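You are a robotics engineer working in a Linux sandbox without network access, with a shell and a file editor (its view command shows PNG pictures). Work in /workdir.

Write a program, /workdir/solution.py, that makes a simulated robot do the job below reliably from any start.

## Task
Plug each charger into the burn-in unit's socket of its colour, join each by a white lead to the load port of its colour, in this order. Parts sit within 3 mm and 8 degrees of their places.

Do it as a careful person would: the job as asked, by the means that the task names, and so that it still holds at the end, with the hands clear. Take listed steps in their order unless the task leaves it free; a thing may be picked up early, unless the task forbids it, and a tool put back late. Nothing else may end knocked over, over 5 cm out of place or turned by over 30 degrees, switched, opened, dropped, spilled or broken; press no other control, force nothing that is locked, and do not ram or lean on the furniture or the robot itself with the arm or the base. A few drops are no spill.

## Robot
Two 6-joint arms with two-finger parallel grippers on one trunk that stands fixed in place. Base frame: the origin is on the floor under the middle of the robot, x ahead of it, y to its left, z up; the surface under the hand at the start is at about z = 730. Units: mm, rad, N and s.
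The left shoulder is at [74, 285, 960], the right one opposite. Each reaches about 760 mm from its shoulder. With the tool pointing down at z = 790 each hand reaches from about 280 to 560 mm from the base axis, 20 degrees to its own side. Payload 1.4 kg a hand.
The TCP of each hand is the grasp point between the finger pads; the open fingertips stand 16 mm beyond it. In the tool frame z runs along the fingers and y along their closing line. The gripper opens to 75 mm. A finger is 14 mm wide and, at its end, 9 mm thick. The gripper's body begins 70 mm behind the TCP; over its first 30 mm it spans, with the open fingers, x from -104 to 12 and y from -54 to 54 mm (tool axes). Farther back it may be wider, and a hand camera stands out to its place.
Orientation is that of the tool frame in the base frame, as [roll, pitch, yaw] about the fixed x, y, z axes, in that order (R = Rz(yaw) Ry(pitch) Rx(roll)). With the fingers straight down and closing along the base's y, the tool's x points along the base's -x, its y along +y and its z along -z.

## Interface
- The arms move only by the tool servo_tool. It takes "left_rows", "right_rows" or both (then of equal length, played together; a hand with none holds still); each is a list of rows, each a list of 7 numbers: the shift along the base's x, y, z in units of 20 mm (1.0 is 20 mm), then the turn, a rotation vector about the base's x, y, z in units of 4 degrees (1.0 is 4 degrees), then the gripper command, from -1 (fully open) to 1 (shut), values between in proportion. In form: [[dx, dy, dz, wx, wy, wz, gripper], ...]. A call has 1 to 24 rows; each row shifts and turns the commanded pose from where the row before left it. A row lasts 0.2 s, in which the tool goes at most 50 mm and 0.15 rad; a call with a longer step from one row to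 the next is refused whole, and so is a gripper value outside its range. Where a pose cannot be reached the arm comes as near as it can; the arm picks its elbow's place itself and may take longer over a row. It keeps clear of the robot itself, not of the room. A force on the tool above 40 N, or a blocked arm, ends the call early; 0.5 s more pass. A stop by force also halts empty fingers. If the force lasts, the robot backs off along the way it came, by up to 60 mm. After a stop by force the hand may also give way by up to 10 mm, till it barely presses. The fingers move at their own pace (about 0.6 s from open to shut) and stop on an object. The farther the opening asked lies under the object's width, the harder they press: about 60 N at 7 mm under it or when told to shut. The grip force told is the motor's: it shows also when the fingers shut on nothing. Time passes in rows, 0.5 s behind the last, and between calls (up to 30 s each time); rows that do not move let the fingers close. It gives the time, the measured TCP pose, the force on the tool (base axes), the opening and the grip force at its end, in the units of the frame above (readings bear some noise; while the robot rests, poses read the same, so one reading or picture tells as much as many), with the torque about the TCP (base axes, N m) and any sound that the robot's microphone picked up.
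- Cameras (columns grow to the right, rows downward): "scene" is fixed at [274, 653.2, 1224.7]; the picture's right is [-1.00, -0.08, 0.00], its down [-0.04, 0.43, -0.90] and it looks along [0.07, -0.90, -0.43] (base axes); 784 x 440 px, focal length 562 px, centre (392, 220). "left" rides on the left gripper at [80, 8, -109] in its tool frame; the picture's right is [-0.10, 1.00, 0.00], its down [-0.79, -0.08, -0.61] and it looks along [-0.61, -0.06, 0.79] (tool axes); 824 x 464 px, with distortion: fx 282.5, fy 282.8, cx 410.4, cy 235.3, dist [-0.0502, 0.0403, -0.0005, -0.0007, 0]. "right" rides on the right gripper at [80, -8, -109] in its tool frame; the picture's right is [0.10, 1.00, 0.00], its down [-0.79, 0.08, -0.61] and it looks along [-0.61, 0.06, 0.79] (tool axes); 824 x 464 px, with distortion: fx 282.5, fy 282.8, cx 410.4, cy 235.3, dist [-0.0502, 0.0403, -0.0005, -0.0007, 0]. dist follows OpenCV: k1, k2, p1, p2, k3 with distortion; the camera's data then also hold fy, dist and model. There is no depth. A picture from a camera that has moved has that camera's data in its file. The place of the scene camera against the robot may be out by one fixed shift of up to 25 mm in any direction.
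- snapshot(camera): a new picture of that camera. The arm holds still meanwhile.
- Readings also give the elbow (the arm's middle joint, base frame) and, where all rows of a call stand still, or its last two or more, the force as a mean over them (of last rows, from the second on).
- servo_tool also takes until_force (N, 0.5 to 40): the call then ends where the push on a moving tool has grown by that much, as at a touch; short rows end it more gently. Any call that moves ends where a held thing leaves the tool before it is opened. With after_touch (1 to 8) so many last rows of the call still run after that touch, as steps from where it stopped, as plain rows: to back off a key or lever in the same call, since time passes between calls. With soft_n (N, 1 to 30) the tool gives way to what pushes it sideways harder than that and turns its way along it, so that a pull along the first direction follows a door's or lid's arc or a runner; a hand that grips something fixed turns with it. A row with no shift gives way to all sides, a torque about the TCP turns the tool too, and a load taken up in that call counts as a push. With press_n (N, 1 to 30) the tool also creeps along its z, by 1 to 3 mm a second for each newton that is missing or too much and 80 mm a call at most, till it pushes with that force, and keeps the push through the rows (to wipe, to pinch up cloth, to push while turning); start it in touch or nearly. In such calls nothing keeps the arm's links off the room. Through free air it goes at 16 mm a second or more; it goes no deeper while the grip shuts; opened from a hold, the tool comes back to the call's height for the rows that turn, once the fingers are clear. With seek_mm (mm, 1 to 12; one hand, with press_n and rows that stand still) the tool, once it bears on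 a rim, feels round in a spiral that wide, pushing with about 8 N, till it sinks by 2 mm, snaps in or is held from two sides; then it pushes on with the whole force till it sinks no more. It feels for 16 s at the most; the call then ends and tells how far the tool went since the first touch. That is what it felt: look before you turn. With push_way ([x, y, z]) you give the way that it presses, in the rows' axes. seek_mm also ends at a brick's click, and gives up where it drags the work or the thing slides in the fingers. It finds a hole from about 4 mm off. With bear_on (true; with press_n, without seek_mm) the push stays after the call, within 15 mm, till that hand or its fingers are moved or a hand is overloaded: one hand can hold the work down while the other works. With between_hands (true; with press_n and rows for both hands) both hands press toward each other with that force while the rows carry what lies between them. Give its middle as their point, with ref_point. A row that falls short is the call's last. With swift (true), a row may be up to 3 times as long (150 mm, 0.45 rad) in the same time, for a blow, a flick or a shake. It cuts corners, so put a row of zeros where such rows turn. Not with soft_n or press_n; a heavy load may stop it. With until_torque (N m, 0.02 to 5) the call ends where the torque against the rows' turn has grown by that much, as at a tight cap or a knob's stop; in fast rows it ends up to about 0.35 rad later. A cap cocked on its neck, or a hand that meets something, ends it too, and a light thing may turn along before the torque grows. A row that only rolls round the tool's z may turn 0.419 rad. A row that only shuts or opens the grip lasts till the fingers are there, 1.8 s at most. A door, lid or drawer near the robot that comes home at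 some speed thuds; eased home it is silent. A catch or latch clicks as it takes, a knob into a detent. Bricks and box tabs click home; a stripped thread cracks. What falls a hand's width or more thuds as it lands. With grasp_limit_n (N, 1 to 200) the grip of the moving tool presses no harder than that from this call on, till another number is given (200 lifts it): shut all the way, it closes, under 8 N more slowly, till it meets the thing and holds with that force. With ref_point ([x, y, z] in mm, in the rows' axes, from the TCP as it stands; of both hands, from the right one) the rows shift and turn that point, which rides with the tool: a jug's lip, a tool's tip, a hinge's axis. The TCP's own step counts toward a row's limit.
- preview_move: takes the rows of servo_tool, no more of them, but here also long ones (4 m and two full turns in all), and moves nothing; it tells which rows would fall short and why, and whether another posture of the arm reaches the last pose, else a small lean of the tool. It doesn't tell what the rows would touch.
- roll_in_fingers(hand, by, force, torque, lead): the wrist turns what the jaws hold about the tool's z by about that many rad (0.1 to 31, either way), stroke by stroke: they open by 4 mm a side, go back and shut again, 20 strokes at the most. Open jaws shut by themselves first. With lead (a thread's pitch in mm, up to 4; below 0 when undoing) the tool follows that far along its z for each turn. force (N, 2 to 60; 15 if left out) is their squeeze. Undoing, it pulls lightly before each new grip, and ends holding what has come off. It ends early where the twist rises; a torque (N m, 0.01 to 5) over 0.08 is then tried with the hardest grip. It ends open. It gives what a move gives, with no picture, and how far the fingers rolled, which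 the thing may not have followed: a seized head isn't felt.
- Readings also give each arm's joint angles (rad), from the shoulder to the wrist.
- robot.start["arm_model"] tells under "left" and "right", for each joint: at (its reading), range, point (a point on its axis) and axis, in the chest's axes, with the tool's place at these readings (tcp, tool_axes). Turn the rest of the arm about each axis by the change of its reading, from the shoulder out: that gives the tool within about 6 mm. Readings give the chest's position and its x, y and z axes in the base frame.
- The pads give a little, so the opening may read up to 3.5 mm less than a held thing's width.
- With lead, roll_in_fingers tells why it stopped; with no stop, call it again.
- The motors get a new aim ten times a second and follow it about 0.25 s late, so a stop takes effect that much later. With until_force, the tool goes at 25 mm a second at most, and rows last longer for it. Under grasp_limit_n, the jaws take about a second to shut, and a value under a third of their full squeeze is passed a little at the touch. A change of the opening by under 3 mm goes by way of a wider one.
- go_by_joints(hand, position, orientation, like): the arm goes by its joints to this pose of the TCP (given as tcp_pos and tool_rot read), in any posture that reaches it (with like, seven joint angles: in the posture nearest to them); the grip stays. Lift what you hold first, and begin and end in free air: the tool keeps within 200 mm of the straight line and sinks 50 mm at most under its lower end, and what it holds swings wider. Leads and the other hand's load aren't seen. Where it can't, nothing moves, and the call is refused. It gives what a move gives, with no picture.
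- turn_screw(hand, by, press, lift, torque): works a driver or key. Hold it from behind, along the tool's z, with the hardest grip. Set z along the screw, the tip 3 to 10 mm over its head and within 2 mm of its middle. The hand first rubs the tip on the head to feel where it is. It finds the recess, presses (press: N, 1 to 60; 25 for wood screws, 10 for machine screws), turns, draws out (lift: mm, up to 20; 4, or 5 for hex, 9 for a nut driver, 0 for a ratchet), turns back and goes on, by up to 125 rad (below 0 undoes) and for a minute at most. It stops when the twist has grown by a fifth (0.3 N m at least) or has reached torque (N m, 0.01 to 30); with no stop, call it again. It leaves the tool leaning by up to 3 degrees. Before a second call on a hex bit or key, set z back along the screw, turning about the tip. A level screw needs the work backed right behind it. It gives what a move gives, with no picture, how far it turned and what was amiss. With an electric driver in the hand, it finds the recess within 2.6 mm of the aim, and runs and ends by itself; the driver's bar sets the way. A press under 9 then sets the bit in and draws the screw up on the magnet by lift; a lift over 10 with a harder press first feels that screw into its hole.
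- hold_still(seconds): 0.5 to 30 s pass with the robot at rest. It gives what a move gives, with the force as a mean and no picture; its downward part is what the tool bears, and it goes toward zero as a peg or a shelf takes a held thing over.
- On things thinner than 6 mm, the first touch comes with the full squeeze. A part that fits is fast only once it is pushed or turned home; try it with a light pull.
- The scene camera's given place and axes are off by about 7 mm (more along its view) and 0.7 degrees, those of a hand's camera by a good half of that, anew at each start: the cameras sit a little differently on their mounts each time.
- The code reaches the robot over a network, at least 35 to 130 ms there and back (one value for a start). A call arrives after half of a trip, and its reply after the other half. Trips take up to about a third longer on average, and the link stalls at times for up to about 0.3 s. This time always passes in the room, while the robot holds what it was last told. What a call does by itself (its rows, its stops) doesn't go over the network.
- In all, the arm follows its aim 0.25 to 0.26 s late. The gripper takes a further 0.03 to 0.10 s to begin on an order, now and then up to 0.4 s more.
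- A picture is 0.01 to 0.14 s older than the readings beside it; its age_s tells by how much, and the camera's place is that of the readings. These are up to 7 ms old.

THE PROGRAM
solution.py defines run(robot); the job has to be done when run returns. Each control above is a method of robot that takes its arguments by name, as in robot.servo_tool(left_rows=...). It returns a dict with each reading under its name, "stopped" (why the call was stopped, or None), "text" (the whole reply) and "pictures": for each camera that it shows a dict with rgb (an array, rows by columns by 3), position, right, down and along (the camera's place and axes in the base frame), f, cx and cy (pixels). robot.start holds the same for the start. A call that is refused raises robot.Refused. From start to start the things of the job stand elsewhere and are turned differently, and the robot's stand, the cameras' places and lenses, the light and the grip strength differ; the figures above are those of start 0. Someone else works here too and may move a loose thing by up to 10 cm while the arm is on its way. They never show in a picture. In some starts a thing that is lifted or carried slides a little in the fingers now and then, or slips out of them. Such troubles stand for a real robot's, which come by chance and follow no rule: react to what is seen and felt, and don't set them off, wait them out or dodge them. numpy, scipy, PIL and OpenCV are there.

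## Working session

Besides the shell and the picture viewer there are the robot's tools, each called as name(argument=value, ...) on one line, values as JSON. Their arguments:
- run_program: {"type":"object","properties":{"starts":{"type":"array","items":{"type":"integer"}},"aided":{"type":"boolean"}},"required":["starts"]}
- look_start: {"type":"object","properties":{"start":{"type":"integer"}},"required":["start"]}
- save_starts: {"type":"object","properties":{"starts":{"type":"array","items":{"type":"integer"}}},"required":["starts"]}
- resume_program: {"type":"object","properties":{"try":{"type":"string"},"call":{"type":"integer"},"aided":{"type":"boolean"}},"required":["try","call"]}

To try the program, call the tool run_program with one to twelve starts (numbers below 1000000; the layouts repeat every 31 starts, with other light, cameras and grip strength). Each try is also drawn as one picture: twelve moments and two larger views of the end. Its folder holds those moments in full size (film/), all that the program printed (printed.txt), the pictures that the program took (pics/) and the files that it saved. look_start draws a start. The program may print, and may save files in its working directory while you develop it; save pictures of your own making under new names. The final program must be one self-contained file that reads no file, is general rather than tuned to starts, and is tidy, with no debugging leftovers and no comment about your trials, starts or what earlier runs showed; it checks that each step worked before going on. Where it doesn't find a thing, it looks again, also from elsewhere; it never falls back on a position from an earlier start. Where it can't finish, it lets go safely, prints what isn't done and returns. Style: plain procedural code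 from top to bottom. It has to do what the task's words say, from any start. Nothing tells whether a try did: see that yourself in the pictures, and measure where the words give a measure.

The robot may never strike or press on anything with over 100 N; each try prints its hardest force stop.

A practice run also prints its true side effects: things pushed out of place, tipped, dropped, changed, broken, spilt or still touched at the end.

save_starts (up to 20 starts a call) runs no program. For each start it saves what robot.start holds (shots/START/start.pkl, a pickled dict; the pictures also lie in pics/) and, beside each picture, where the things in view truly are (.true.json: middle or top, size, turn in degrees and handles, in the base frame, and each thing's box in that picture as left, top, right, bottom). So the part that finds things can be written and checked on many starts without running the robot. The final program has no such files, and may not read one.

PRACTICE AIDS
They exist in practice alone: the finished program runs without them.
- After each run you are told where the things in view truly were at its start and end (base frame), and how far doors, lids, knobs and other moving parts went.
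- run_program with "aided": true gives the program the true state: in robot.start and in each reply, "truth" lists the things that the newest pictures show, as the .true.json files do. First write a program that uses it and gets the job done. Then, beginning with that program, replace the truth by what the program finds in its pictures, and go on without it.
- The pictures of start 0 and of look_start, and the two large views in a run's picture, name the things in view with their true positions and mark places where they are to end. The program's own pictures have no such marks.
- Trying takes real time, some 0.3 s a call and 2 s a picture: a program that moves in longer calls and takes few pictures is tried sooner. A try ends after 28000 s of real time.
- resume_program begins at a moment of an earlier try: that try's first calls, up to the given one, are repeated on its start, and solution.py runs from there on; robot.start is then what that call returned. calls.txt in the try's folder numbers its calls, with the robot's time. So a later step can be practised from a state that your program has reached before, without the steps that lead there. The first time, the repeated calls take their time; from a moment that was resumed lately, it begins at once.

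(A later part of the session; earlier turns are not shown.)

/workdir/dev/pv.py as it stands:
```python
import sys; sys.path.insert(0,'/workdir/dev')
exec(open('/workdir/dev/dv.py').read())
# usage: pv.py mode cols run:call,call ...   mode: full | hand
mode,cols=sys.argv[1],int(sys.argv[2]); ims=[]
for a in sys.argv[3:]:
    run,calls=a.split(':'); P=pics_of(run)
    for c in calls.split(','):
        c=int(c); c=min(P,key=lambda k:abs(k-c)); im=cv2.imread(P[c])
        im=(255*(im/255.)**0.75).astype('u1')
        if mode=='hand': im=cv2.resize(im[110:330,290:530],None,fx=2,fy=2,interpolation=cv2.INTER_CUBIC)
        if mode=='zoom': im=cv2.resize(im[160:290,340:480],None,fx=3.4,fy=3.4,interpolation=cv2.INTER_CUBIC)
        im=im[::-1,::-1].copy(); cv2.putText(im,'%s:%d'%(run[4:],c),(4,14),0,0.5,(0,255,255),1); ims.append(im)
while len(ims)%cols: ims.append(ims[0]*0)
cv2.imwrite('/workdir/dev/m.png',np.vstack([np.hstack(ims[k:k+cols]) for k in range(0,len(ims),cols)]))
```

View /workdir/dev/a.png

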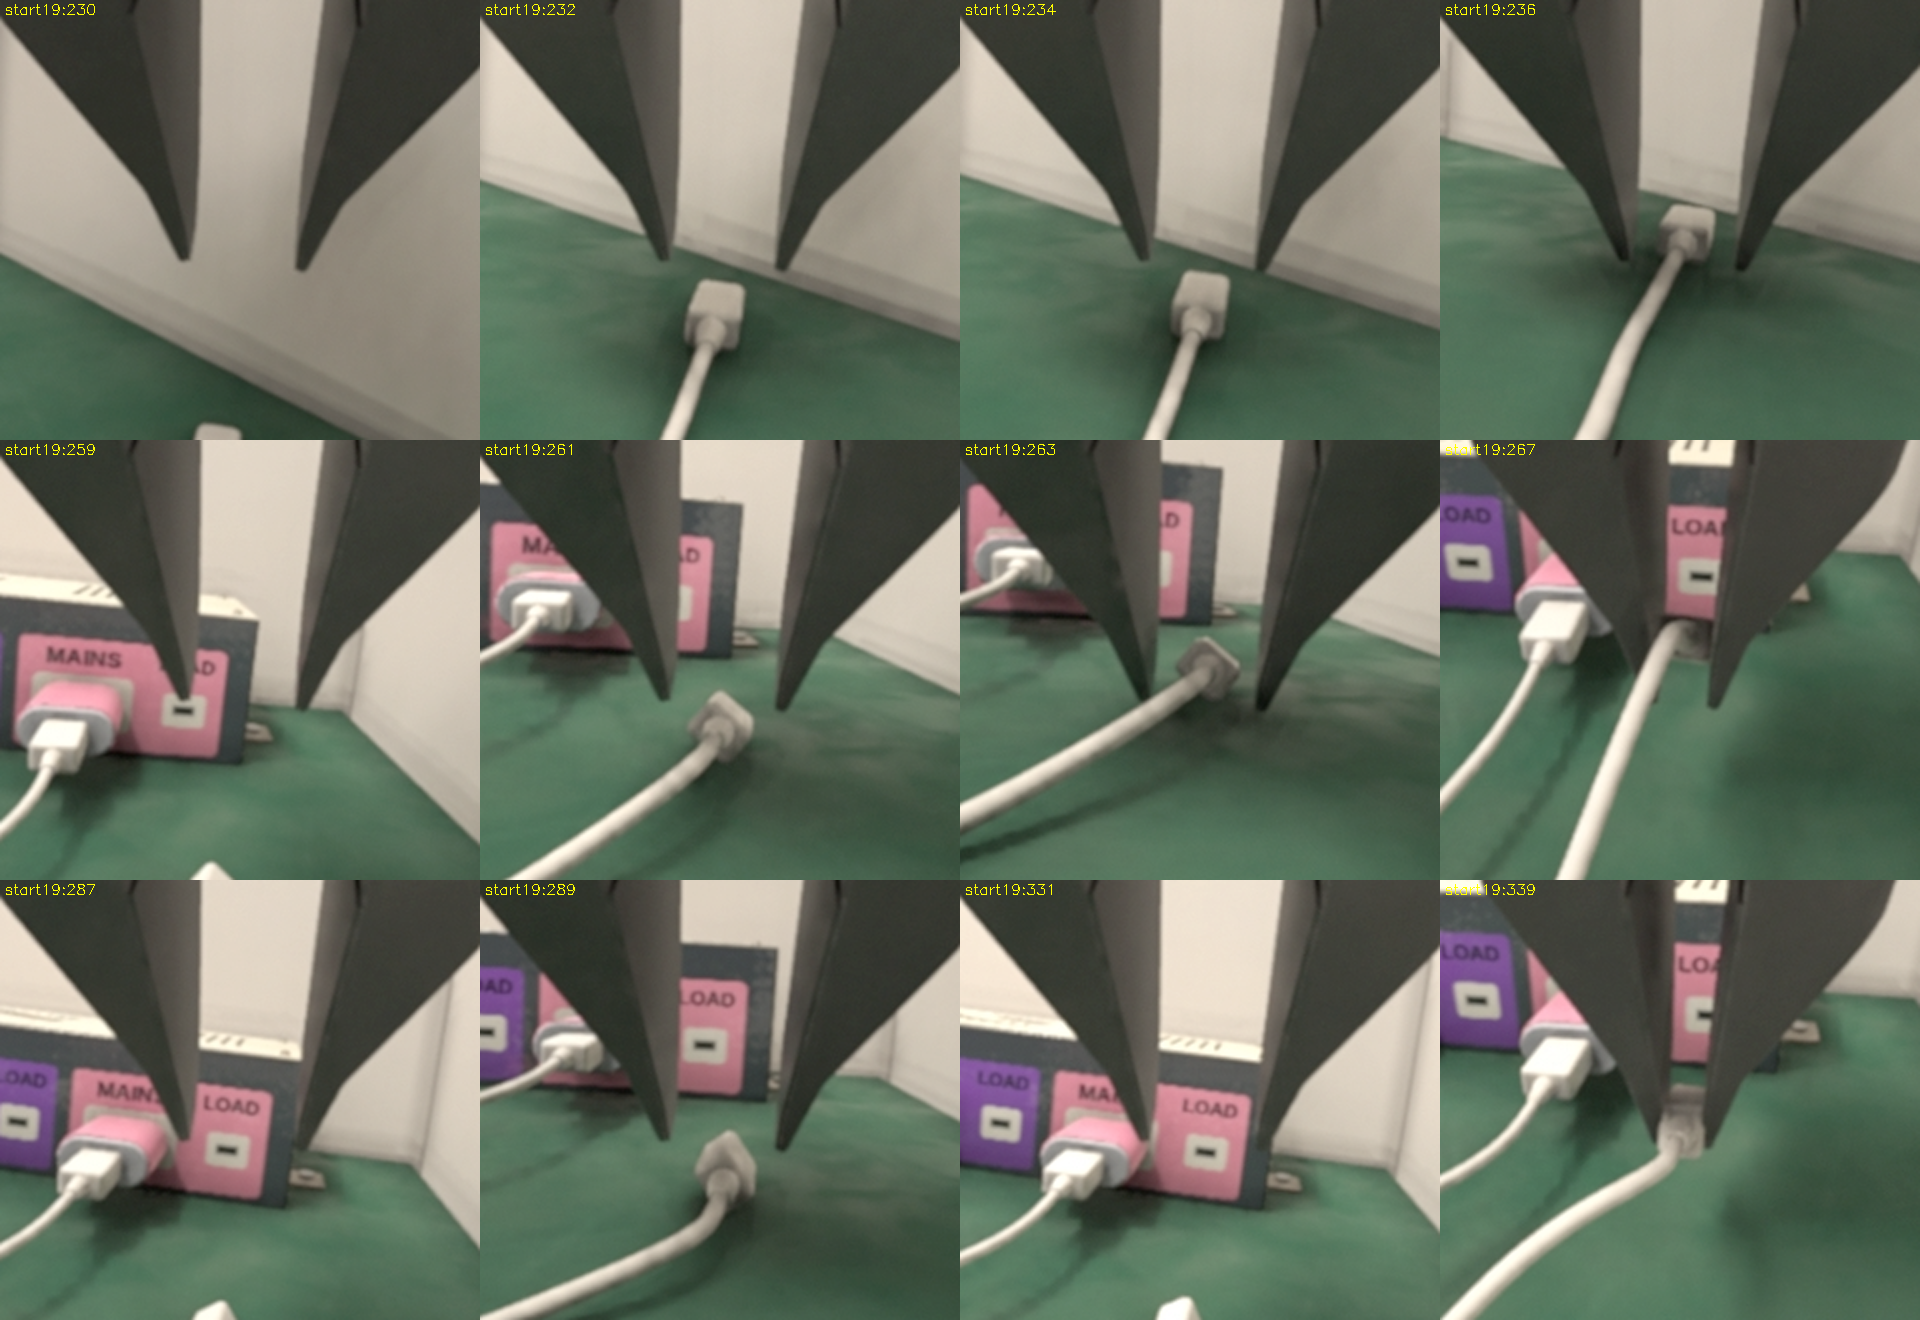

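View /workdir/dev/m.png

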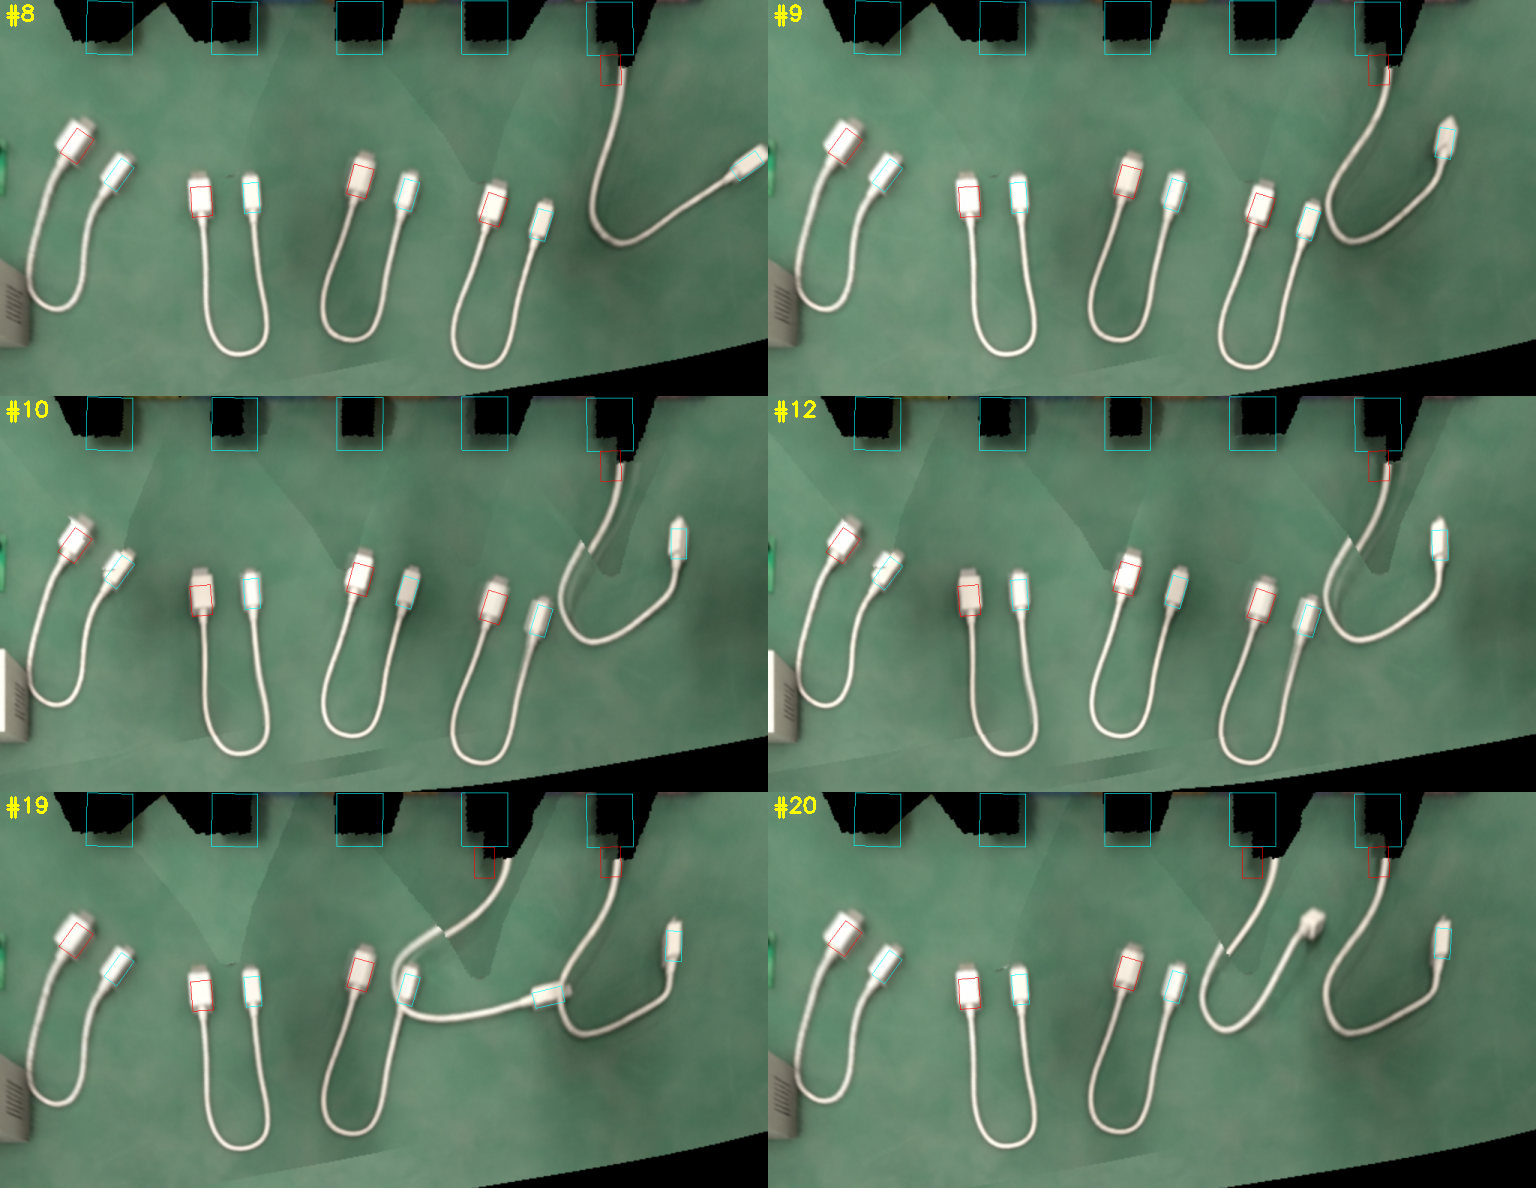

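```bash
cd /workdir && awk '/^361 t=/,/^440 t=/' runs/017_start17/out.txt | cut -c1-220; awk '/^522 t=/,/^553 t=/' runs/017_start19/out.txt | cut -c1-220; python dev/pv.py full 2 017_start17:392,396,400,402,404,407; cat dev/o1.txt
```

```text
361 t=725 SURVEY ['U0.98 7.2', 'U1.00 6.5']
  table #13 wi(-211,167,-18)84 na(-224,128,-18)75 wi(-161,114,-21)88 na(-174,76,-20)85
  seated? wide U0.98 7.2 q0.03 [-0.  0.  0. -0.  0. -0.]
PLUG IN wide None [-161.6  114.6  -21.5] to 104 right overlap 0 attempt 0
364  pick U0.96 8.8 q0.92 [-161.7  114.1    2.9  -20.8] off [-10.1  -3.7  61.6  -0.9   1.1   0.8] F [-1.   0.1  1.2] wi[397, -43, 735] y-21.0 t90
366  pick U0.91 2.4 q0.88 [-161.2  114.9    3.   -21.3] off [ 0.9  4.2 17.3  0.1 -0.3  0.2] F [ 0.7 -0.1  1. ] wi[397, -43, 735] y-21.0 t90
368  pick U0.92 1.4 q0.93 [-161.3  114.3    2.9  -21.3] off [-0.3 -1.6 13.2 -0.3 -0.   0.2] F [ 1.1  1.2 -0.8] wi[397, -43, 735] y-21.0 t90
369    STOP right stopped in row 21 (right hand): the force on the tool changed by as much as was asked; the commanded pose now lies on the row's line, as far along as the tool got [-1.  -1.5  0.4]
370  pick U0.90 0.8 q0.82 [-161.2  114.5    2.6  -21.1] off [ 0.5 -1.3  1.6  0.1 -0.1 -0.3] F [-1.  -1.5  0.4] wi[397, -43, 735] y-21.0 t90
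  straddled [-0.5  1.3 -1.6  0.3]
  gripped 15.6
  search 0.60 0.90 [ 0.2  0.2  2.   0.  -6.8 -0. ]
374  in hand q0.90 U0.98 4.6 [-0.5 -1.6  0.3] -> [-0.4  0.2  0.4  0.  -6.5 -0. ] 15.5 wi[464, -57, 780] y-2.0 t72 [47.4 12.3]
376   tip U0.99 1.6 [-8.3  0.5  0.2 -0.5  0.4  0.6] F [-2.2 -1.8  0.7] wi[494, -58, 758] y0.0 t83 snap
378   tip U0.99 2.3 [ 3.8  0.5  2.1 -0.3  0.2  0.7] F [-10.2  -2.8  -0.3] wi[507, -58, 760] y0.0 t83 
380   tip U0.99 1.5 [ 9.   1.   3.1 -0.2 -0.4  0.6] F [-12.9  -0.3  -0.7] wi[512, -57, 761] y0.0 t83 snap
  seated? wide U0.99 5.3 q0.88 [ 0.2  0.6 -0.2 -0.1  3.6 -0.1]
389 t=779 SURVEY ['U0.99 2.8', 'U1.00 1.7']
  table #14 wi(-210,168,-21)87 na(-197,131,-20)86 na(-173,54,-41)95
  costs [[4.4, 10.9], [19.3, 2.9]]
  seated? narrow U0.99 2.8 q0.08 [-0. -0. -0.  0. -0.  0.]
PLUG IN narrow None [-173.1   54.2  -41.6] to 55 right overlap 0 attempt 0
392  pick U0.97 13.7 q0.55 [-181.4   60.5    4.7  -37.9] off [-0.1 -4.6 54.  -0.6  0.2 -2.9] F [-0.3  0.8  0.5] na[386, -98, 735] y-41.0 t90
394  pick U0.91 2.8 q0.53 [-181.3   60.6    2.5  -37.9] off [ 1.8 -0.2 19.6  0.8  0.2 -0.8] F [-0.2  0.2  0.9] na[386, -98, 735] y-41.0 t90
395    STOP right stopped in row 24 (right hand): the force on the tool changed by as much as was asked; the commanded pose now lies on the row's line, as far along as the tool got [-0.8 -0.9  0.3]
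396  pick U0.93 0.7 q0.46 [-181.6   60.4    0.8  -37.9] off [ 2.2  0.8  0.7 -2.6 -3.4  0.3] F [-0.8 -0.9  0.3] na[386, -98, 735] y-41.0 t90
  straddled [-2.2 -0.8 -0.6  0.7]
  gripped 11.6
  search 0.76 0.81 [ 0.1 -0.   0.1  0.   0.6  0. ]
400  in hand q0.76 U0.98 9.1 [-2.2 -0.6  0.7] -> [-2.2  0.1 -0.5  0.   0.9 -0. ] 11.6 na[475, -106, 781] y-1.0 t72 [50.6 19.5]
402   tip U0.86 3.1 [-10.    1.8   0.5  -1.    1.1   0.6] F [-5.9 -1.1  3.6] na[549, -105, 756] y0.0 t92 snap
404   tip U0.86 3.2 [-7.2  0.2 -5.2 -1.5  2.4  1.5] F [-9.9  0.7  2.3] na[552, -106, 753] y2.0 t101 
409    STOP right stopped in row 4 (right hand): the force on the tool changed by as much as was asked; the commanded pose now lies on the row's line, as far along as the tool got [ 0.5  0.4 -1.2]
416 t=842 SURVEY ['U1.00 4.3', 'U1.00 2.7']
  table #15 wi(-203,176,73)89 na(-91,53,1)74
  costs [[10.1], [2.1]]
  seated? narrow U1.00 4.3 q0.04 [-0.  0.  0.  0. -0. -0.]
426 t=865 SURVEY ['U0.99 2.3', 'U1.00 1.4', 'U1.00 1.7', 'U0.99 1.8', 'U0.99 1.0']
  seated? wide U0.99 2.3 q0.86 [-2.6  0.2 -0.  -0.   1.  -0.5]
  seated? narrow U0.99 2.3 q0.84 [-0.1 -0.1 -0.   0.   0.4  0.2]
  seated? wide U0.99 2.3 q0.77 [ 0.1 -0.2 -0.  -0.   0.3  0.1]
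  seated? wide U0.99 2.3 q0.78 [ 0.4 -0.3  0.1  0.   0.7  0.4]
  seated? narrow U0.99 2.3 q0.86 [-0.5 -0.3 -0.  -0.   0.2  0.3]
  seated? narrow U0.99 2.3 q0.89 [-0.6  0.1  0.1  0.   0.5 -0.2]
  seated? wide U0.99 2.3 q0.78 [-0.3  0.2 -0.1  0.  -0.3 -0. ]
  seated? charger U0.99 2.3 q0.96 [-0.1 -0.  -0.   0.2  0.9  0.4]
  table #16 wi(-203,176,72)88 na(-104,109,81)73 na(-91,55,0)82
  costs [[9.2, 7.1], [2.3, 3.8]]
  seated? narrow U0.99 2.3 q0.10 [-0.   0.1  0.   0.   0.  -0.1]
PLUG IN narrow None [-104.1  109.7   81.3] to 55 right overlap 3 attempt 2
429  pick U0.94 2.0 q0.26 [-111.    98.8    4.4   78.1] off [ 12.4 -33.1  56.8  25.2  -2.6   1.1] F [-0.5  0.2  1. ] na[448, -90, 748] y60.0 t42
440 t=913 SURVEY ['U0.99 5.2', 'U1.00 3.8', 'U1.00 1.8', 'U1.00 2.0', 'U0.98 1.7']
522 t=1320 SURVEY ['U0.96 6.1', 'U0.92 5.5']
  table #19 wi(-113,229,-35)79 na(-137,193,-35)76 wi(-157,132,4)97 na(-153,90,4)81 wi(-140,-3,-15)96 na(-153,-44,-15)67 na(-168,-169,-76)87 na(-115,-261,-1)60
  costs [[20.0, 3.8, 14.8, 20.0, 20.0], [20.0, 20.0, 2.6, 20.0, 20.0], [20.0, 20.0, 20.0, 2.5, 20.0], [20.0, 20.0, 20.0, 20.0, 4.1]]
  seated? narrow U0.96 6.1 q0.10 [-0.  -0.1  0.  -0.   0.   0. ]
PLUG IN narrow None [-168.2 -169.2  -76.1] to -152 right overlap 0 attempt 0
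525  pick U0.97 10.3 q0.70 [-172.3 -160.9    3.   -73.7] off [ 1.7 -6.  62.1 -0.3  0.9 -1.9] F [-0.9 -0.4  0.9] 
527  pick U0.94 3.0 q0.57 [-172.  -160.8    0.1  -76. ] off [ 1.2  3.1 18.2  0.5 -0.   1.4] F [ 0.  -1.   0.7] 
528    STOP right stopped in row 22 (right hand): the force on the tool changed by as much as was asked; the commanded pose now lies on the row's line, as far along as the tool got [-1.3  2.1  2.5]
529  pick U0.89 1.9 q0.41 [-171.1 -160.6   -1.3  -74.1] off [ 3.4  2.   2.  -4.2 -6.2 -0.5] F [-1.3  2.1  2.5] 
531  pick U0.92 1.6 q0.58 [-171.3 -160.8   -0.2  -74. ] off [-1.1 -1.  12.7 -4.4 -4.2 -1.7] F [ 0.  -0.1 -1.1] 
532    STOP right stopped in row 24 (right hand): the force on the tool changed by as much as was asked; the commanded pose now lies on the row's line, as far along as the tool got [-0.9  1.6  1.8]
533  pick U0.90 2.2 q0.40 [-170.7 -160.7   -0.7  -73.9] off [-0.7  1.   0.7 -2.6 -4.5 -0.8] F [-0.9  1.6  1.8] 
  straddled [ 0.6 -1.5 -0.3 -0.2]
  gripped 11.5
537  in hand q0.82 U0.94 10.0 [ 0.6 -0.3 -0.2] -> [ 0.7  0.   0.1  0.  -0.1 -0. ] 11.5  [49.6 20.2]
539   tip U0.72 5.5 [-9.8  0.7  1.9 -1.3  0.5 -0.7] F [-4.7 -0.5  2.7]  snap
541   tip U0.72 3.6 [-7.2  0.  -6.3 -1.3  2.  -0.3] F [-10.   -0.5  -0.1]  
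546    STOP right stopped in row 3 (right hand): the force on the tool changed by as much as was asked; the commanded pose now lies on the row's line, as far along as the tool got [ 0.2  0.7 -0.9]
553 t=1397 SURVEY ['U0.95 9.9', 'U0.94 4.1']
```

View /workdir/dev/m.png

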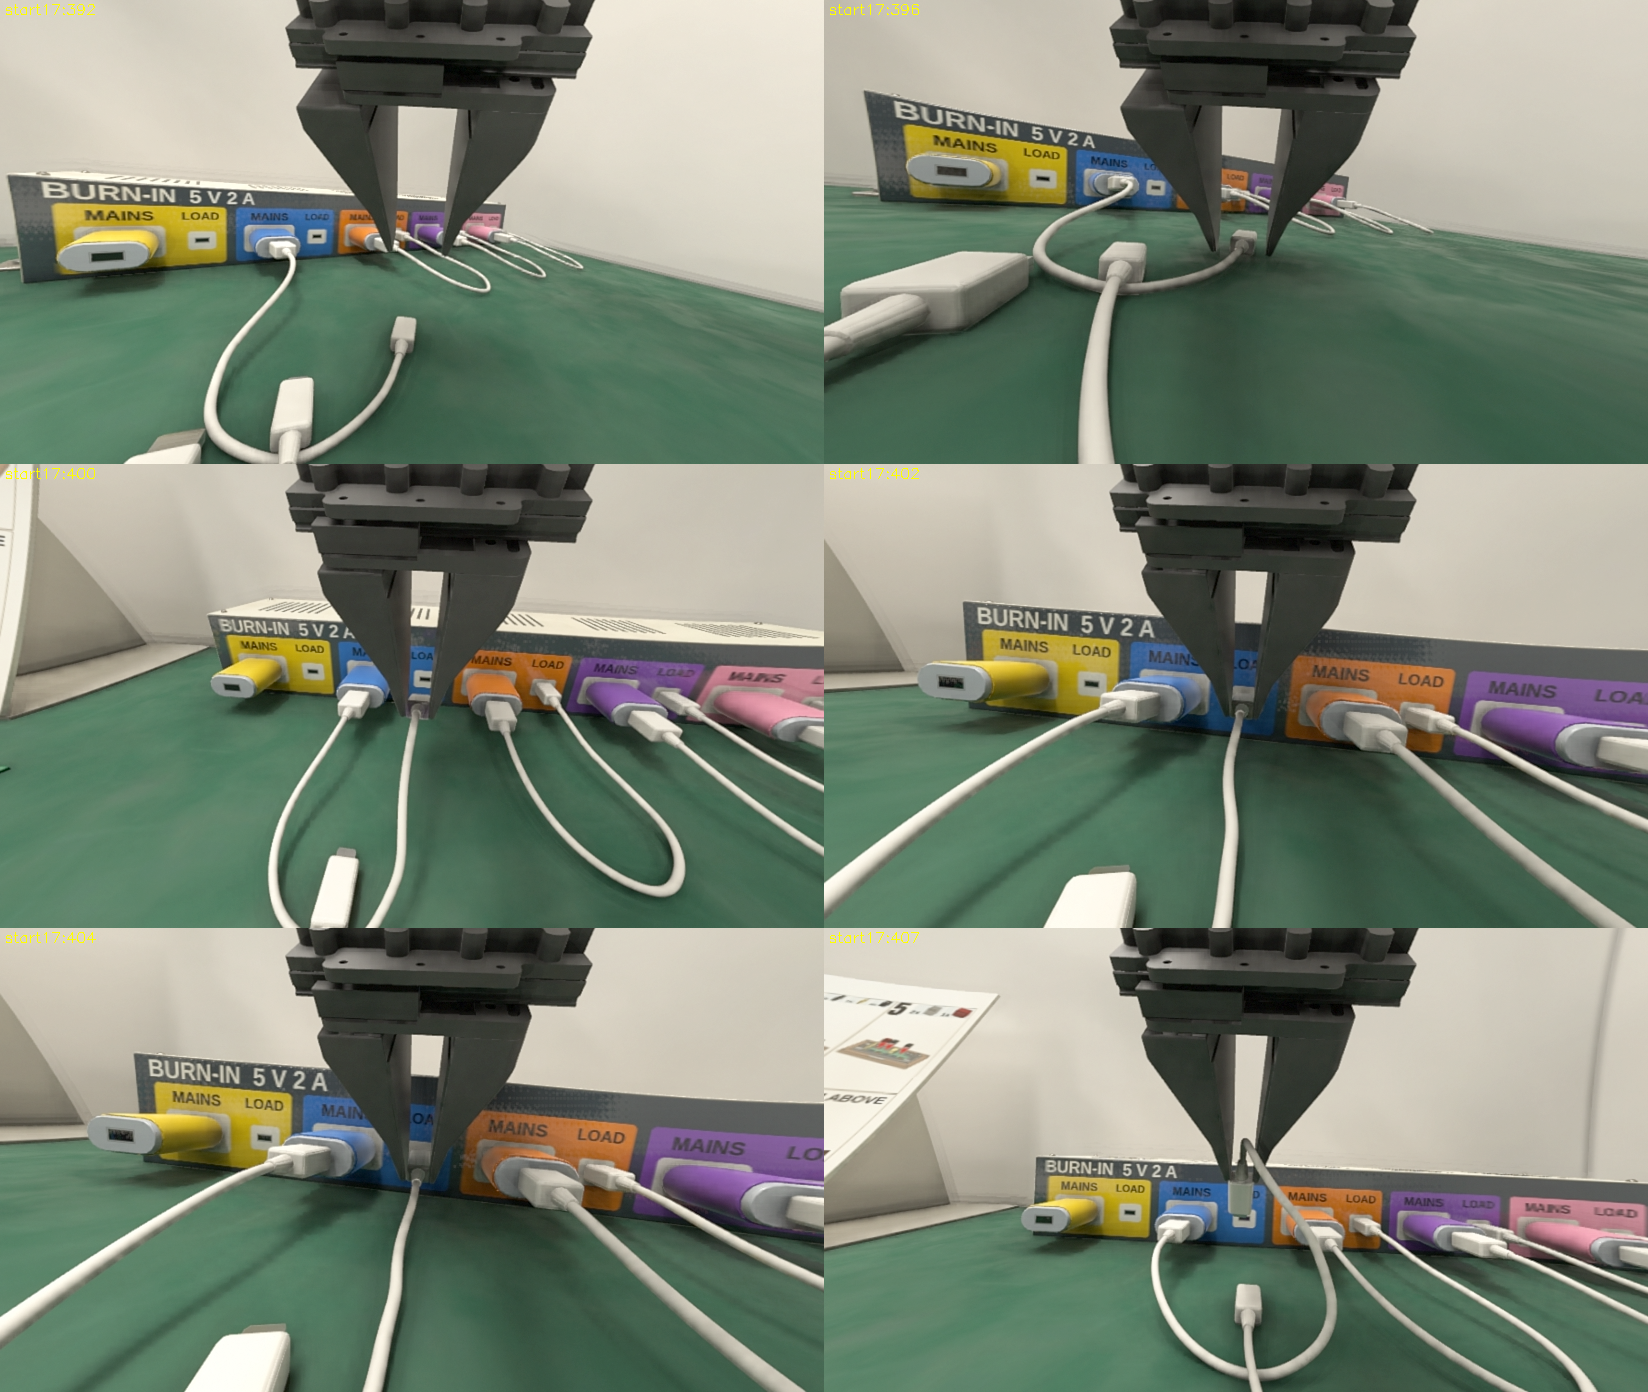

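```bash
cd /workdir && python dev/ev.py 017_start12 017_start10 017_start4 017_start18 017_start16 017_start7| sed -E 's/( S\.[0-9]+){3,}/ S*/' | cut -c1-200; cat dev/o1.txt
```

```text
== 017_start12
10 P charger blue [ -47 -235 -30] to 104 right ov 0 at 0 :... G37.1 H.89(-2.1,-2.1,-0.2) -10 6 10 12 14 16s S.88 S.20
42 P charger pink [ -39 -132 -9] to -208 right ov 0 at 0 :... G37.1 H.89(-0.1,-1.9,-0.2) -8 3 7 10 11 12 14s S.87 S.13
76 P charger purple [-73 30 3] to -104 right ov 0 at 0 :... G37.2 H.69(-0.9,-2.1,0.1) -10 0 2 5 9 11 12 15s S.89
112   S left charger orange [-69 178 -12] [-74. 49. 0.] [-25 0. 160. ] 0 :... G37.1 S.25
137 P charger yellow [-37 -45 -10] to 208 ov at 0 :
137   S right charger yellow [-37 -45 -10] [-67. 201. 0.] [-30 0. 140. ] 0 :... G37.4 S.13
160 P charger orange [-68 48 0] to 0 right ov 0 at 0 :... G37.2 H.90(-0.2,-1.8,-0.1) -9 3 8 10 11 15s S.88 S.22
192 P charger yellow [-63. 202 0] to 208 left ov 0 at 1 :... G37.1 H.96(-0.5,-5.2,-0.3) -7 2 4 9 10 11 14s S.90
STATE s1 call 222 S.00
228 P wide [-148 -214 -20] to -209 right ov 0 at 0 :... G15.6 H.96(0.2,-2.7,0.3) -7 3 4 9s S.97 S.25
256 P narrow [-156 -272 -65] to -256 right ov 0 at 0 :... G11.7 H.48(-0.6,-2.5,0.6) -8 2 7s S.79 S.00
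282 P wide [-147 -84 -14] to -103 right ov 0 at 0 :... G15.4 H.94(0.2,-2.1,-0.1) -9 3 7 9s S.95 S.08
310 P narrow [-125 -162 -43] to -152 right ov 0 at 0 :... G11.4 H.76(0.3,-2.5,0.) -7 2 5 7s S.83 S.00
338 P wide [-149 1 -15] to 0 right ov 0 at 0 :... G15.6 H.72(-1.1,-2.1,-0.1) -9 3 6 9s S.99 S.09
366 P narrow [-128. -76. -48] to -48 right ov 0 at 0 :... G11.3 H.39(-0.3,-2.4,0.3) S.07
388 P narrow [-113 -53 -16] to -48 right ov 0 at 1 :... G11.5 H.83(-0.7,-2.1,0.3) -7 2 4 7s S.85 S.02
416 P wide [-180 95. -9. ] to 104 right ov 0 at 0 :... G15.7 H.96(-1.4,-2.3,0.2) -10 4 8s S.99 S.09
442 P narrow [-179 38 -79. ] to 55 ov at 0 :
442   S left narrow [-179 38 -79. ] [-120. 56. 0.] [-18 0. 160. ] 0 :........... S.06
475 P narrow [-179 38 -79] to 55 ov at 1 :
475   S right narrow [-179 38 -79] [-120. 56. 0.] [-13. 0. 180.] 0 :... G11.7 S*
504 P narrow [-115 44 -26] to 55 right ov 0 at 2 :.... G11.6 H.81(-0.7,-2.4,-1.2) -8 1 4 6s S.66 S.01
534 P wide [-178 234 10] to 207 left ov 0 at 0 :........... S.13
564 P narrow [-168 196 9] to 159 left ov 0 at 0 :........ G11.6 H.89(-1.7,-5.,-0.5) -7 0 2 2 3 3 H.68(-1.8,-5.1,-0.5) -9 -1 1 1 1 3 3 3 3 H.95(-1.8,-5.,-0.7) -7 -1 0 1 2 3 3 H.66(-1.9,-5.,-0.7) -8 -1 
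692 P wide [-170 253 46] to 207 left ov 0 at 1 :........... S*
728 P wide [-172 255. 45] to 207 left ov 5 at 2 :
728   S right wide [-172 255. 45] [-120. 208. 0.] [-18 0. 160. ] 0 :... G15.7 S*
757 P narrow [-120 162 -2. ] to 159 left ov 0 at 1 :..... G11.5 H.93(-0.2,-5.,-0.5) -7 0 1 5s S*
797 P wide [-105 229 57] to 207 left ov 0 at 3 :........... S*
833 P wide [-106 230 61. ] to 207 left ov 5 at 4 :........... S*
869 P wide [-106 231 62] to 207 left ov 10 at 5 :
869   S right wide [-106 231 62] [-147. 227. 0.] [-18 0. 160. ] 0 :..... G15.7 S*
902 P wide [-141 232 30] to 207 left ov 0 at 6 :...... G15.7 H.69(3.3,-3.,-2.) -3 3 4 8 13s S*
END 947 2040.8
== 017_start10
9 P charger yellow [-62 -26 -24. ] to 208 right ov 0 at 0 :... G37.1 H.90(-1.9,-1.6,-0.8) -8 3 6 8 9 9 10 12 14s S.83 S.05
49 P charger orange [-41 149 -5] to 0 right ov 0 at 0 :... G37.2 H.96(-1.6,-1.4,-0.3) -5 -1 0 0 0 0 H.77(-1.2,-4.4,3.5) -8 3 0 0 3 6 9 10 10 11 11 12 13 15s S.85 S.01
113 P charger purple [-56 64 24] to -104 right ov 0 at 0 :... G37.0 H.85(-2.3,-1.3,-0.8) -7 3 8 11 11 12 14 16s S.73 S.04
149 P charger blue [ -33 -234 -5] to 104 right ov 1 at 0 :... G37.1 H.78(-1.1,-1.5,-0.4) -5 4 9 11 13 15s S.81 S.20
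181 P charger pink [ -45. -170. 6] to -208 right ov 0 at 0 :..... G37.3 H.97(0.2,-0.6,-1.1) STOP@197 -18 25 S*
212 P charger pink [-106 -210 1] to -208 right ov 0 at 1 :.... G37.3 H.96(-0.6,-0.8,-0.7) -7 2 8 10 10 11 14s S.82
STATE s1 call 243 S.00
248 P wide [-211 -200 -7] to -207 ov at 0 :
248   S right wide [-211 -200 -7] [-120. -208. 0.] [-18 0. 160. ] 0 :... G15.5 S.00
269 P wide [-119 -211 -28. ] to -207 right ov 0 at 1 :... G15.8 H.00(0.2,-1.4,-1.5) -6 2 5 8s S.65 S.32
297 P narrow [-214 -261 -102] to -256 right ov 0 at 0 :uuu G11.5 H.84(-1.4,-1.9,1.) -6 0 2 5 7s S.81 S.00
327 P wide [-124 -113 -13] to -103 right ov 0 at 0 :... G15.8 H.96(-0.1,-1.5,-2.6) -6 3 5 9s S.85 S.07
355 P narrow [-128 -167 -50] to -152 right ov 0 at 0 :... G11.7 H.83(-1.4,-2.6,-0.9) -6 3 4 6 6 6 6 6 6 S.71 8s S.75 S.00
408 P wide [-175 32 -5] to 0 right ov 0 at 0 :..... G15.5 H.83(3.5,-2.6,-1.1) -7 4 8 11s S.83 S.11
440 P narrow [-164 -53 -73] to -48 right ov 0 at 0 :...... G11.4 H.70(0.3,-4.4,-4.2) -8 7 6 6 6 6 6 S*
484 P narrow [-18 -43 5. ] to -48 right ov 0 at 1 :..x.x G11.4 H.74(2.2,-2.,-0.6) -6 2 4 7s S.83 S.15
516 P narrow [-157 135 -30] to 55 right ov 0 at 0 :... G11.5 H.69(-0.1,-4.4,0.3) -7 9 9 9 9 9 9 S*
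554 P narrow [-5 59. 11] to 55 right ov 1 at 1 :... G11.5 H.90(-2.4,-2.5,0.2) -8 3 4 6 6 6 6 S.66 8s S.63 S.00
603 P wide [-123 171. 72] to 104 right ov 0 at 0 :..... G15.5 H.68(0.8,-1.2,-0.1) -8 0 0 4s S.83 S.12
635 P narrow [-83 221 -25] to 159 right ov 9 at 0 :
635   S right narrow [-83 221 -25] [-120. 160. 0.] [-18 0. 160. ] 0 :........... S.09
665 P narrow [-83 221 -25] to 159 right ov 10 at 1 :
665   S left narrow [-83 221 -25] [-120. 160. 0.] [-18 0. 160. ] 0 :.... G11.6 S*
697 P wide [-65 258 8] to 208 right ov 0 at 0 :.... G15.7 H.96(0.1,-1.8,-0.) -12 -5 4 10s S*
MISSING blue narrow S*
743 P narrow [-107. 155 -28] to 159 right ov 0 at 2 :.... G11.4 H.87(-0.5,-3.1,0.9) -10 3 7s S*
STATE s1 call 777 S.66 S.66 5 6 5 6 6 6 S*
END 820 1928.4
== 017_start4
10   S right charger pink [ -40 -129 -21] [ -50. -275. 0.] [-30 0. 140. ] 0 :... G36.9 S.01
31 P charger purple [-65 79 0] to -104 right ov 0 at 0 :... G37.2 H.96(-0.4,-1.7,-0.7) -9 3 7 10 11 13 15s S.83 S.06
65 P charger blue [ -52 -198 12] to 104 right ov 0 at 0 :... G37.2 H.95(-2.1,-1.8,-0.2) -5 4 8 11 11 13 15s S.85 S.03
99 P charger pink [ -47 -274 0. ] to -208 right ov 0 at 0 :.... G37.1 H.99(0.3,-1.4,-0.5) -8 3 7 9 10 11 14s S.89
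135   S right charger orange [-37 169 -7] [-74. 55. 0.] [-30 0. 140. ] 0 :.... G37.1 S.05
158 P charger yellow [-60 -16 -15] to 208 right ov 0 at 0 :... G37.2 H.99(-1.6,-1.9,-0.3) -10 4 9 11 12 15s S.86 S.03
190 P charger orange [-72 56 0] to 0 right ov 0 at 0 :... G37.2 H.97(-1.8,-2.,-0.2) -8 4 8 10 13 15s S.85
STATE s1 call 217 S.00
222 P wide [-190 -238 34] to -207 ov at 0 :
222   S right wide [-190 -238 34] [-120. -208. 0.] [-18 0. 160. ] 0 :.... G15.7 S.00
245 P wide [-118 -209 -5] to -207 right ov 0 at 1 :... G15.4 H.96(0.4,-2.1,-1.6) -6 3 7 10s S.89 S.32
273 P narrow [-153. -280 -63] to -256 right ov 0 at 0 :... G11.5 H.82(-1.5,-2.3,0.4) -6 1 2 6s S.85 S.09
301 P narrow [-179. -122 25. ] to -152 ov at 0 :
301   S right narrow [-179. -122 25. ] [-120. -152. 0.] [-18 0. 160. ] 0 :... G11.5 S.07
322 P narrow [-120 -151 7] to -152 right ov 0 at 1 :... G11.5 H.94(-0.9,-2.2,-0.1) -7 2 4 7s S.88 S.00
350 P wide [-190 -82 57] to -104 right ov 0 at 0 :..x G26.4 STOP@359 S*
404 P wide [-170 -42 92] to -104 right ov 9 at 5 :
404   S right wide [-170 -42 92] [-120. -105. 0.] [-62 0. 160. ] 0 :... G0.8 S*
447 P wide [-166 -41 90] to -104 right ov 9 at 8 :xx..xx G15.6 H.77(-1.2,-9.2,3.5) S*
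481 P wide [-115 -100 20] to -104 right ov 0 at 9 :... G15.6 H.85(-0.8,-1.7,-0.6) -6 3 7 10s S.91 S.00
509 P wide [-150 -12 24] to 0 right ov 0 at 0 :... G15.5 H.85(-0.5,-2.,0.) -6 2 6 8s S.89 S.10
537 P narrow [-120. -59 -36] to -48 right ov 0 at 0 :... G11.5 H.88(-1.8,-2.6,0.5) -5 2 4 6s S.86 S.01
565 P wide [-197 92 17] to 104 ov at 0 :
565   S right wide [-197 92 17] [-120. 105. 0.] [-13. 0. 180.] 0 :... G15.5 S.00
587 P wide [-120 105 -15] to 104 right ov 0 at 1 :.... G15.4 H.00(0.2,-1.9,0.) -9 3 9s S.93 S.03
615 P narrow [-168 35 -71] to 55 ov at 0 :
615   S right narrow [-168 35 -71] [-120. 56. 0.] [-18 0. 160. ] 0 :... G11.6 S.11
637 P narrow [-110 49 -15. ] to 55 right ov 0 at 1 :... G11.7 H.90(-1.1,-2.5,0.3) -6 2 4 6s S.77 S.00
665 P wide [-191 197 31] to 207 ov at 0 :
665   S right wide [-191 197 31] [-120. 208. 0.] [-18 0. 160. ] 0 :.... G15.9 S.00
689 P wide [-114 206 -12] to 207 right ov 0 at 1 :... G15.6 H.00(-1.4,-2.8,0.4) -8 3 6 8s S.95 S.16
717 P narrow [-151 146 -64] to 159 ov at 0 :
717   S right narrow [-151 146 -64] [-120. 160. 0.] [-18 0. 160. ] 0 :.... G11.4 S.06
741 P narrow [-110 153 -25] to 159 right ov 0 at 1 :.... G11.5 H.94(-0.2,-2.5,0.8) -10 1 2 6s S*
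END 778 1746.0
== 017_start18
10 P charger yellow [-43 -3 10] to 208 ov at 0 :
10   S right charger yellow [-43 -3 10] [-105. -56. 0.] [-25 0. 160. ] 0 :... G37.0 S.26
34 P charger orange [-40. 151 1] to 0 right ov 0 at 0 :... G37.0 H.98(-0.1,-1.7,-0.1) -8 1 1 1 1 H.81(-3.,0.2,-1.5) -11 -2 -2 -2 -2 -2 -2 H.78(-4.5,2.1,-3.4) S.26
88 P charger yellow [-104 -56 0] to 208 ov at 1 :
88   S right charger yellow [-104 -56 0] [-115. -48. 0.] [-25 0. 160. ] 0 :... G37.0 S.25
118 P charger orange [-47 4 0] to 0 right ov 0 at 1 :... G37.1 H.95(-1.,-1.5,-0.3) -12 4 10 12 13 16s S*
156 P charger yellow [-114 -47 -0. ] to 208 left ov 0 at 2 :..... G37.1 H.94(0.1,-1.2,-0.8) -8 3 9 11 11 10 14s S.91
196   S right charger purple [-71 90 4] [-50. -80. 0.] [-25 0. 160. ] 0 :... G36.7 S.08
217 P charger blue [ -60. -216 -0] to 104 right ov 0 at 0 :... G37.1 H.92(-0.,-1.3,-0.2) -11 0 3 8 11 11 12 16s S.85 S.18
253 P charger pink [ -65 -139 20] to -208 right ov 0 at 0 :... G37.0 H.96(0.7,-0.9,0.) -7 3 8 10 12 15s S.90 S.15
285 P charger purple [-50 -80 -0] to -104 right ov 0 at 0 :... G37.3 H.95(-1.9,-1.4,-0.1) -8 0 1 6 10 11 13 16s S.82
STATE s1 call 316 S.00
321 P wide [-219 -189 -11] to -207 ov at 0 :
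321   S right wide [-219 -189 -11] [-120. -207. 0.] [-18 0. 160. ] 0 :... G15.7 S.00
342 P wide [-124 -213 -30] to -207 right ov 0 at 1 :... G15.5 H.94(0.4,-2.,3.) -10 3 8s S.94 S.30
368 P narrow [-221 -254 -107] to -256 ov at 0 :
368   S right narrow [-221 -254 -107] [-120. -256. 0.] [-18 0. 160. ] 0 :uuu G11.9 S.31
390 P narrow [-117. -260 -25] to -256 right ov 0 at 1 :... G11.4 H.69(-1.,-2.,-0.3) -10 3 6 7s S.79 S.00
418 P wide [-187 -92 0] to -104 right ov 0 at 0 :... G15.7 H.84(0.4,-1.9,0.1) -9 3 7 9s S.86 S.16
446 P narrow [-174 -164. -80] to -152 right ov 0 at 0 :... G11.8 H.92(-0.4,-2.3,0.3) -8 3 7s S.73 S.16
472 P narrow [-137 -10 -12] to -48 right ov 0 at 0 :... G11.7 H.72(-0.8,-1.8,-0.1) -11 2 5s S.79 S.00
498 P wide [-117 38 64] to 0 right ov 0 at 0 :... G15.5 H.92(-0.2,-2.2,0.2) -10 3 6 9s S.94 S.02
526 P wide [-174 146 4] to 104 right ov 0 at 0 :... G15.3 H.73(-0.5,-1.4,0.2) -12 3 8 9s S*
568 P narrow [-160 97 65] to 55 right ov 0 at 2 :x S*
582 P narrow [-161 97. 65] to 55 right ov 5 at 3 :x.x G8.9 H.47(-0.1,2.4,-6.1) S*
610 P narrow [-114 62 10] to 55 right ov 0 at 4 :... G14.4 H.36(-1.1,1.7,-0.3) S*
638 P narrow [-121 57 -0] to 55 right ov 0 at 5 :..x G14.5 H.14(-1.8,-0.1,0.4) S*
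666 P narrow [-119 58 0] to 55 right ov 0 at 6 :..x G11.7 H.95(-1.6,-1.8,-0.9) -10 3 4 6 6 6 6 6 6 S.91 9s S.81 S.00
719 P wide [-140 208 36] to 207 left ov 0 at 0 :..... G15.5 H.00(1.1,-1.9,-0.4) -6 1 3 8s S.92 S.18
753 P narrow [-93 166 -17] to 159 left ov 0 at 0 :... G11.5 H.98(-0.4,-2.5,0.4) -9 2 3 7s S*
END 790 1664.0
== 017_start16
10   S right charger pink [-44 -89 23] [ -50. -286. 0.] [-30 0. 140. ] 0 :... G37.0 S.14
31 P charger purple [-37 67 10] to -104 right ov 0 at 0 :... G37.2 H.88(-0.8,-2.8,-0.4) -6 1 1 1 1 1 1 H.76(-3.9,-0.5,-2.) -8 -2 -2 -2 -2 -2 H.84(-2.1,-5.9,4.4) -7 3 6 9 11 11 14s S.88 S.07
99 P charger blue [ -37 -214 2] to 104 right ov 0 at 0 :... G37.4 H.96(-2.1,-2.1,-0.) -5 5 10 11 15s S.85 S.19
129 P charger pink [ -44 -286 0] to -208 right ov 0 at 0 :... G37.2 STOP@138 S.16
143 P charger pink [ -41 -286 0] to -208 right ov 5 at 1 :
143   S right charger pink [ -41 -286 0] [ -50. -208. 0.] [-25 0. 160. ] 2 :... G37.1 S*
175 P charger pink [ -49 -210 -0] to -208 right ov 0 at 2 :... G37.3 H.96(1.,-1.5,-0.3) -5 3 9 11 12 15s S.89
207   S left charger orange [-45 180 12] [-75. 64. 0.] [-25 0. 160. ] 0 :.... G37.2 S.03
233 P charger yellow [-65 3 12] to 208 ov at 0 :
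233   S right charger yellow [-65 3 12] [-74. 146. 0.] [-25 0. 160. ] 0 :... G37.1 S.01
256 P charger orange [-71 66 0] to 0 right ov 0 at 0 :... G37.1 H.93(-0.2,-2.1,0.2) -9 4 9 11 11 14 16s S.87 S.05
290 P charger yellow [-71 148. 1] to 208 left ov 0 at 1 :... G37.3 H.95(-1.1,-1.5,-0.) -9 3 9 10 15s S.91
STATE s1 call 316 S.00
322 P wide [-168 -198 15] to -208 right ov 0 at 0 :... G15.6 H.93(-1.1,-2.7,0.3) -6 4 8 10s S.95 S.25
350 P narrow [-137 -268. -52] to -256 right ov 0 at 0 :... G11.4 H.92(-0.3,-2.2,-1.5) -7 2 6s S.84 S.00
376 P wide [-123. -93. -7] to -103 right ov 0 at 0 :... G15.7 H.81(-1.1,-2.3,-0.1) -7 3 4 9s S.92 S.14
404 P narrow [-110 -154 -34] to -152 right ov 0 at 0 :... G11.5 H.97(-0.4,-1.6,-2.5) -9 2 6s S.81 S.00
430 P wide [-146 -7 11] to 0 right ov 0 at 0 :... G15.6 H.98(-0.2,-1.9,-0.1) -9 2 2 7s S.91 S.07
458 P narrow [-124 -60 -44] to -48 right ov 0 at 0 :... G11.8 H.85(-1.3,-2.5,0.8) -7 0 1 3 5s S.84 S.05
488 P wide [-200 111 12] to 105 right ov 0 at 0 :... G15.5 H.00(-0.9,-2.6,0.2) -11 1 0 0 1 1 H.88(-0.8,-2.7,0.5) -8 3 3 3 10s S.98 S.12
534 P narrow [-179 37 -80] to 55 ov at 0 :
534   S left narrow [-179 37 -80] [-120. 56. 0.] [-18 0. 160. ] 0 :... G11.6 S.10
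559 P narrow [-116. 52 -24] to 55 right ov 0 at 1 :.... G11.7 H.76(0.9,-2.4,-0.1) -6 2 4 7s S.79 S.00
589 P wide [-122 190 -23] to 208 left ov 0 at 0 :... G15.7 H.00(1.2,-2.,-0.4) -6 2 5 7s S.97 S.13
619 P narrow [-135 144 -51] to 159 left ov 2 at 0 :........... S.11
649 P narrow [-135. 144. -51] to 159 left ov 7 at 1 :
649   S right narrow [-135. 144. -51] [-147. 137. 0.] [-18 0. 160. ] 0 :... G11.6 S*
678 P narrow [-142 130 -32] to 159 left ov 0 at 2 :... G11.5 H.79(-1.5,-1.8,0.2) -7 2 4 7s S*
END 715 1446.8
== 017_start7
10   S right charger pink [ -46 -119 1] [ -50. -258. 0.] [-25 0. 160. ] 0 :... G37.1 S.00
31 P charger purple [-41 101 15] to -104 right ov 0 at 0 :... G37.0 H.70(0.1,-1.9,-0.) -6 3 7 10 11 12 14 16s S.86 S.05
67 P charger blue [ -66 -190 -8. ] to 104 right ov 0 at 0 :... G37.0 H.03(0.1,-1.8,-0.1) STOP@79 S.04
83 P charger pink [ -47 -256 -0. ] to -208 right ov 0 at 0 :.... G37.0 H.99(0.7,-1.1,-0.4) -7 3 8 10 11 14 15s S.86 S.06
119 P charger blue [-105 73 1] to 104 right ov 0 at 1 :.... G37.2 H.88(-0.5,-1.3,-0.3) -7 3 8 10 12 13 15s S.86
155   S right charger orange [-41 193. 6] [-74. 78. 0.] [-25 0. 160. ] 0 :.... G37.1 S.03
178 P charger yellow [-57 13 -2] to 208 right ov 0 at 0 :... G37.1 H.77(-1.7,-1.6,-0.1) -8 4 9 10 11 14s S.86 S.03
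210 P charger orange [-72 79 0] to 0 right ov 0 at 0 :.... G37.1 H.98(0.4,-0.9,-0.7) -7 2 8 10 10 12 14s S.88
STATE s1 call 241 S.00
246 P wide [-119 -276 -3] to -208 right ov 0 at 0 :.... G15.7 H.00(-0.4,-1.9,-0.3) -7 2 4 7s S.93 S.15
276 P narrow [-117 -318 -46] to -256 right ov 0 at 0 :... G11.6 H.85(-0.3,-2.7,-0.1) -4 3 4 4 8s S.75 S.00
306 P wide [-145 -109. -9] to -105 right ov 0 at 0 :... G15.7 H.83(0.6,-2.1,-0.1) -6 4 8 10s S.88 S.08
334 P narrow [-137 -176 -51] to -152 right ov 0 at 0 :... G11.6 H.78(1.,-1.7,-0.1) -6 3 5 7s S.80 S.00
362 P wide [-170 -6 -24. ] to 0 ov at 0 :
362   S right wide [-170 -6 -24. ] [-120. 0. 0.] [-18 0. 160. ] 0 :... G15.7 S.00
383 P wide [-123 -2 -21] to 0 right ov 0 at 1 :... G15.8 H.85(-1.3,-2.,0.1) -5 2 4 7 9s S.94 S.11
413 P narrow [-183 -63. -82] to -48 ov at 0 :
413   S right narrow [-183 -63. -82] [-120. -48. 0.] [-18 0. 160. ] 0 :... G11.6 S.07
435 P narrow [-116 -54 -22] to -48 right ov 0 at 1 :... G11.4 H.84(0.3,-1.9,-0.1) -4 2 4 6 7s S.77 S.00
465 P wide [-164 104 4] to 104 ov at 0 :
465   S right wide [-164 104 4] [-120. 105. 0.] [-18 0. 160. ] 0 :.... G15.6 S.00
488 P wide [-121 105 -11] to 104 right ov 0 at 1 :.... G15.4 H.92(2.2,-2.4,-0.1) -6 3 6 9s S.94 S.10
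518 P narrow [-148 41 -59] to 55 right ov 0 at 0 :.... G11.5 H.86(1.3,-2.3,-0.3) -3 3 8s S.70 S.00
546 P wide [-178 223 28] to 207 ov at 0 :
546   S right wide [-178 223 28] [-116. 208. 0.] [-18 0. 160. ] 0 :.... G15.6 S.00
570 P wide [-111 208 -7] to 207 right ov 0 at 1 :........ S*
598 P wide [-111 207 -9] to 207 right ov 5 at 2 :
598   S right wide [-111 207 -9] [-108. 207. 0.] [-18 0. 160. ] 0 :.... G15.6 S*
628 P wide [-108 206 -11] to 207 right ov 5 at 3 :......... G15.7 H.00(-0.,-1.8,0.3) -7 1 7s S.93 S.13
666 P narrow [-115 154 -35] to 159 right ov 0 at 0 :.... G11.5 H.66(0.7,-2.5,0.7) -3 0 1 5s S*
END 703 1556.9
```

```bash
cd /workdir; cat dev/o1.txt; ps aux | grep t32 | head -3; ls dev/fix_* 2>/dev/null; nproc
```

```text
agent     2352  0.0  0.0   4320  2648 ?        S    19:37   0:00 grep t32
2
```

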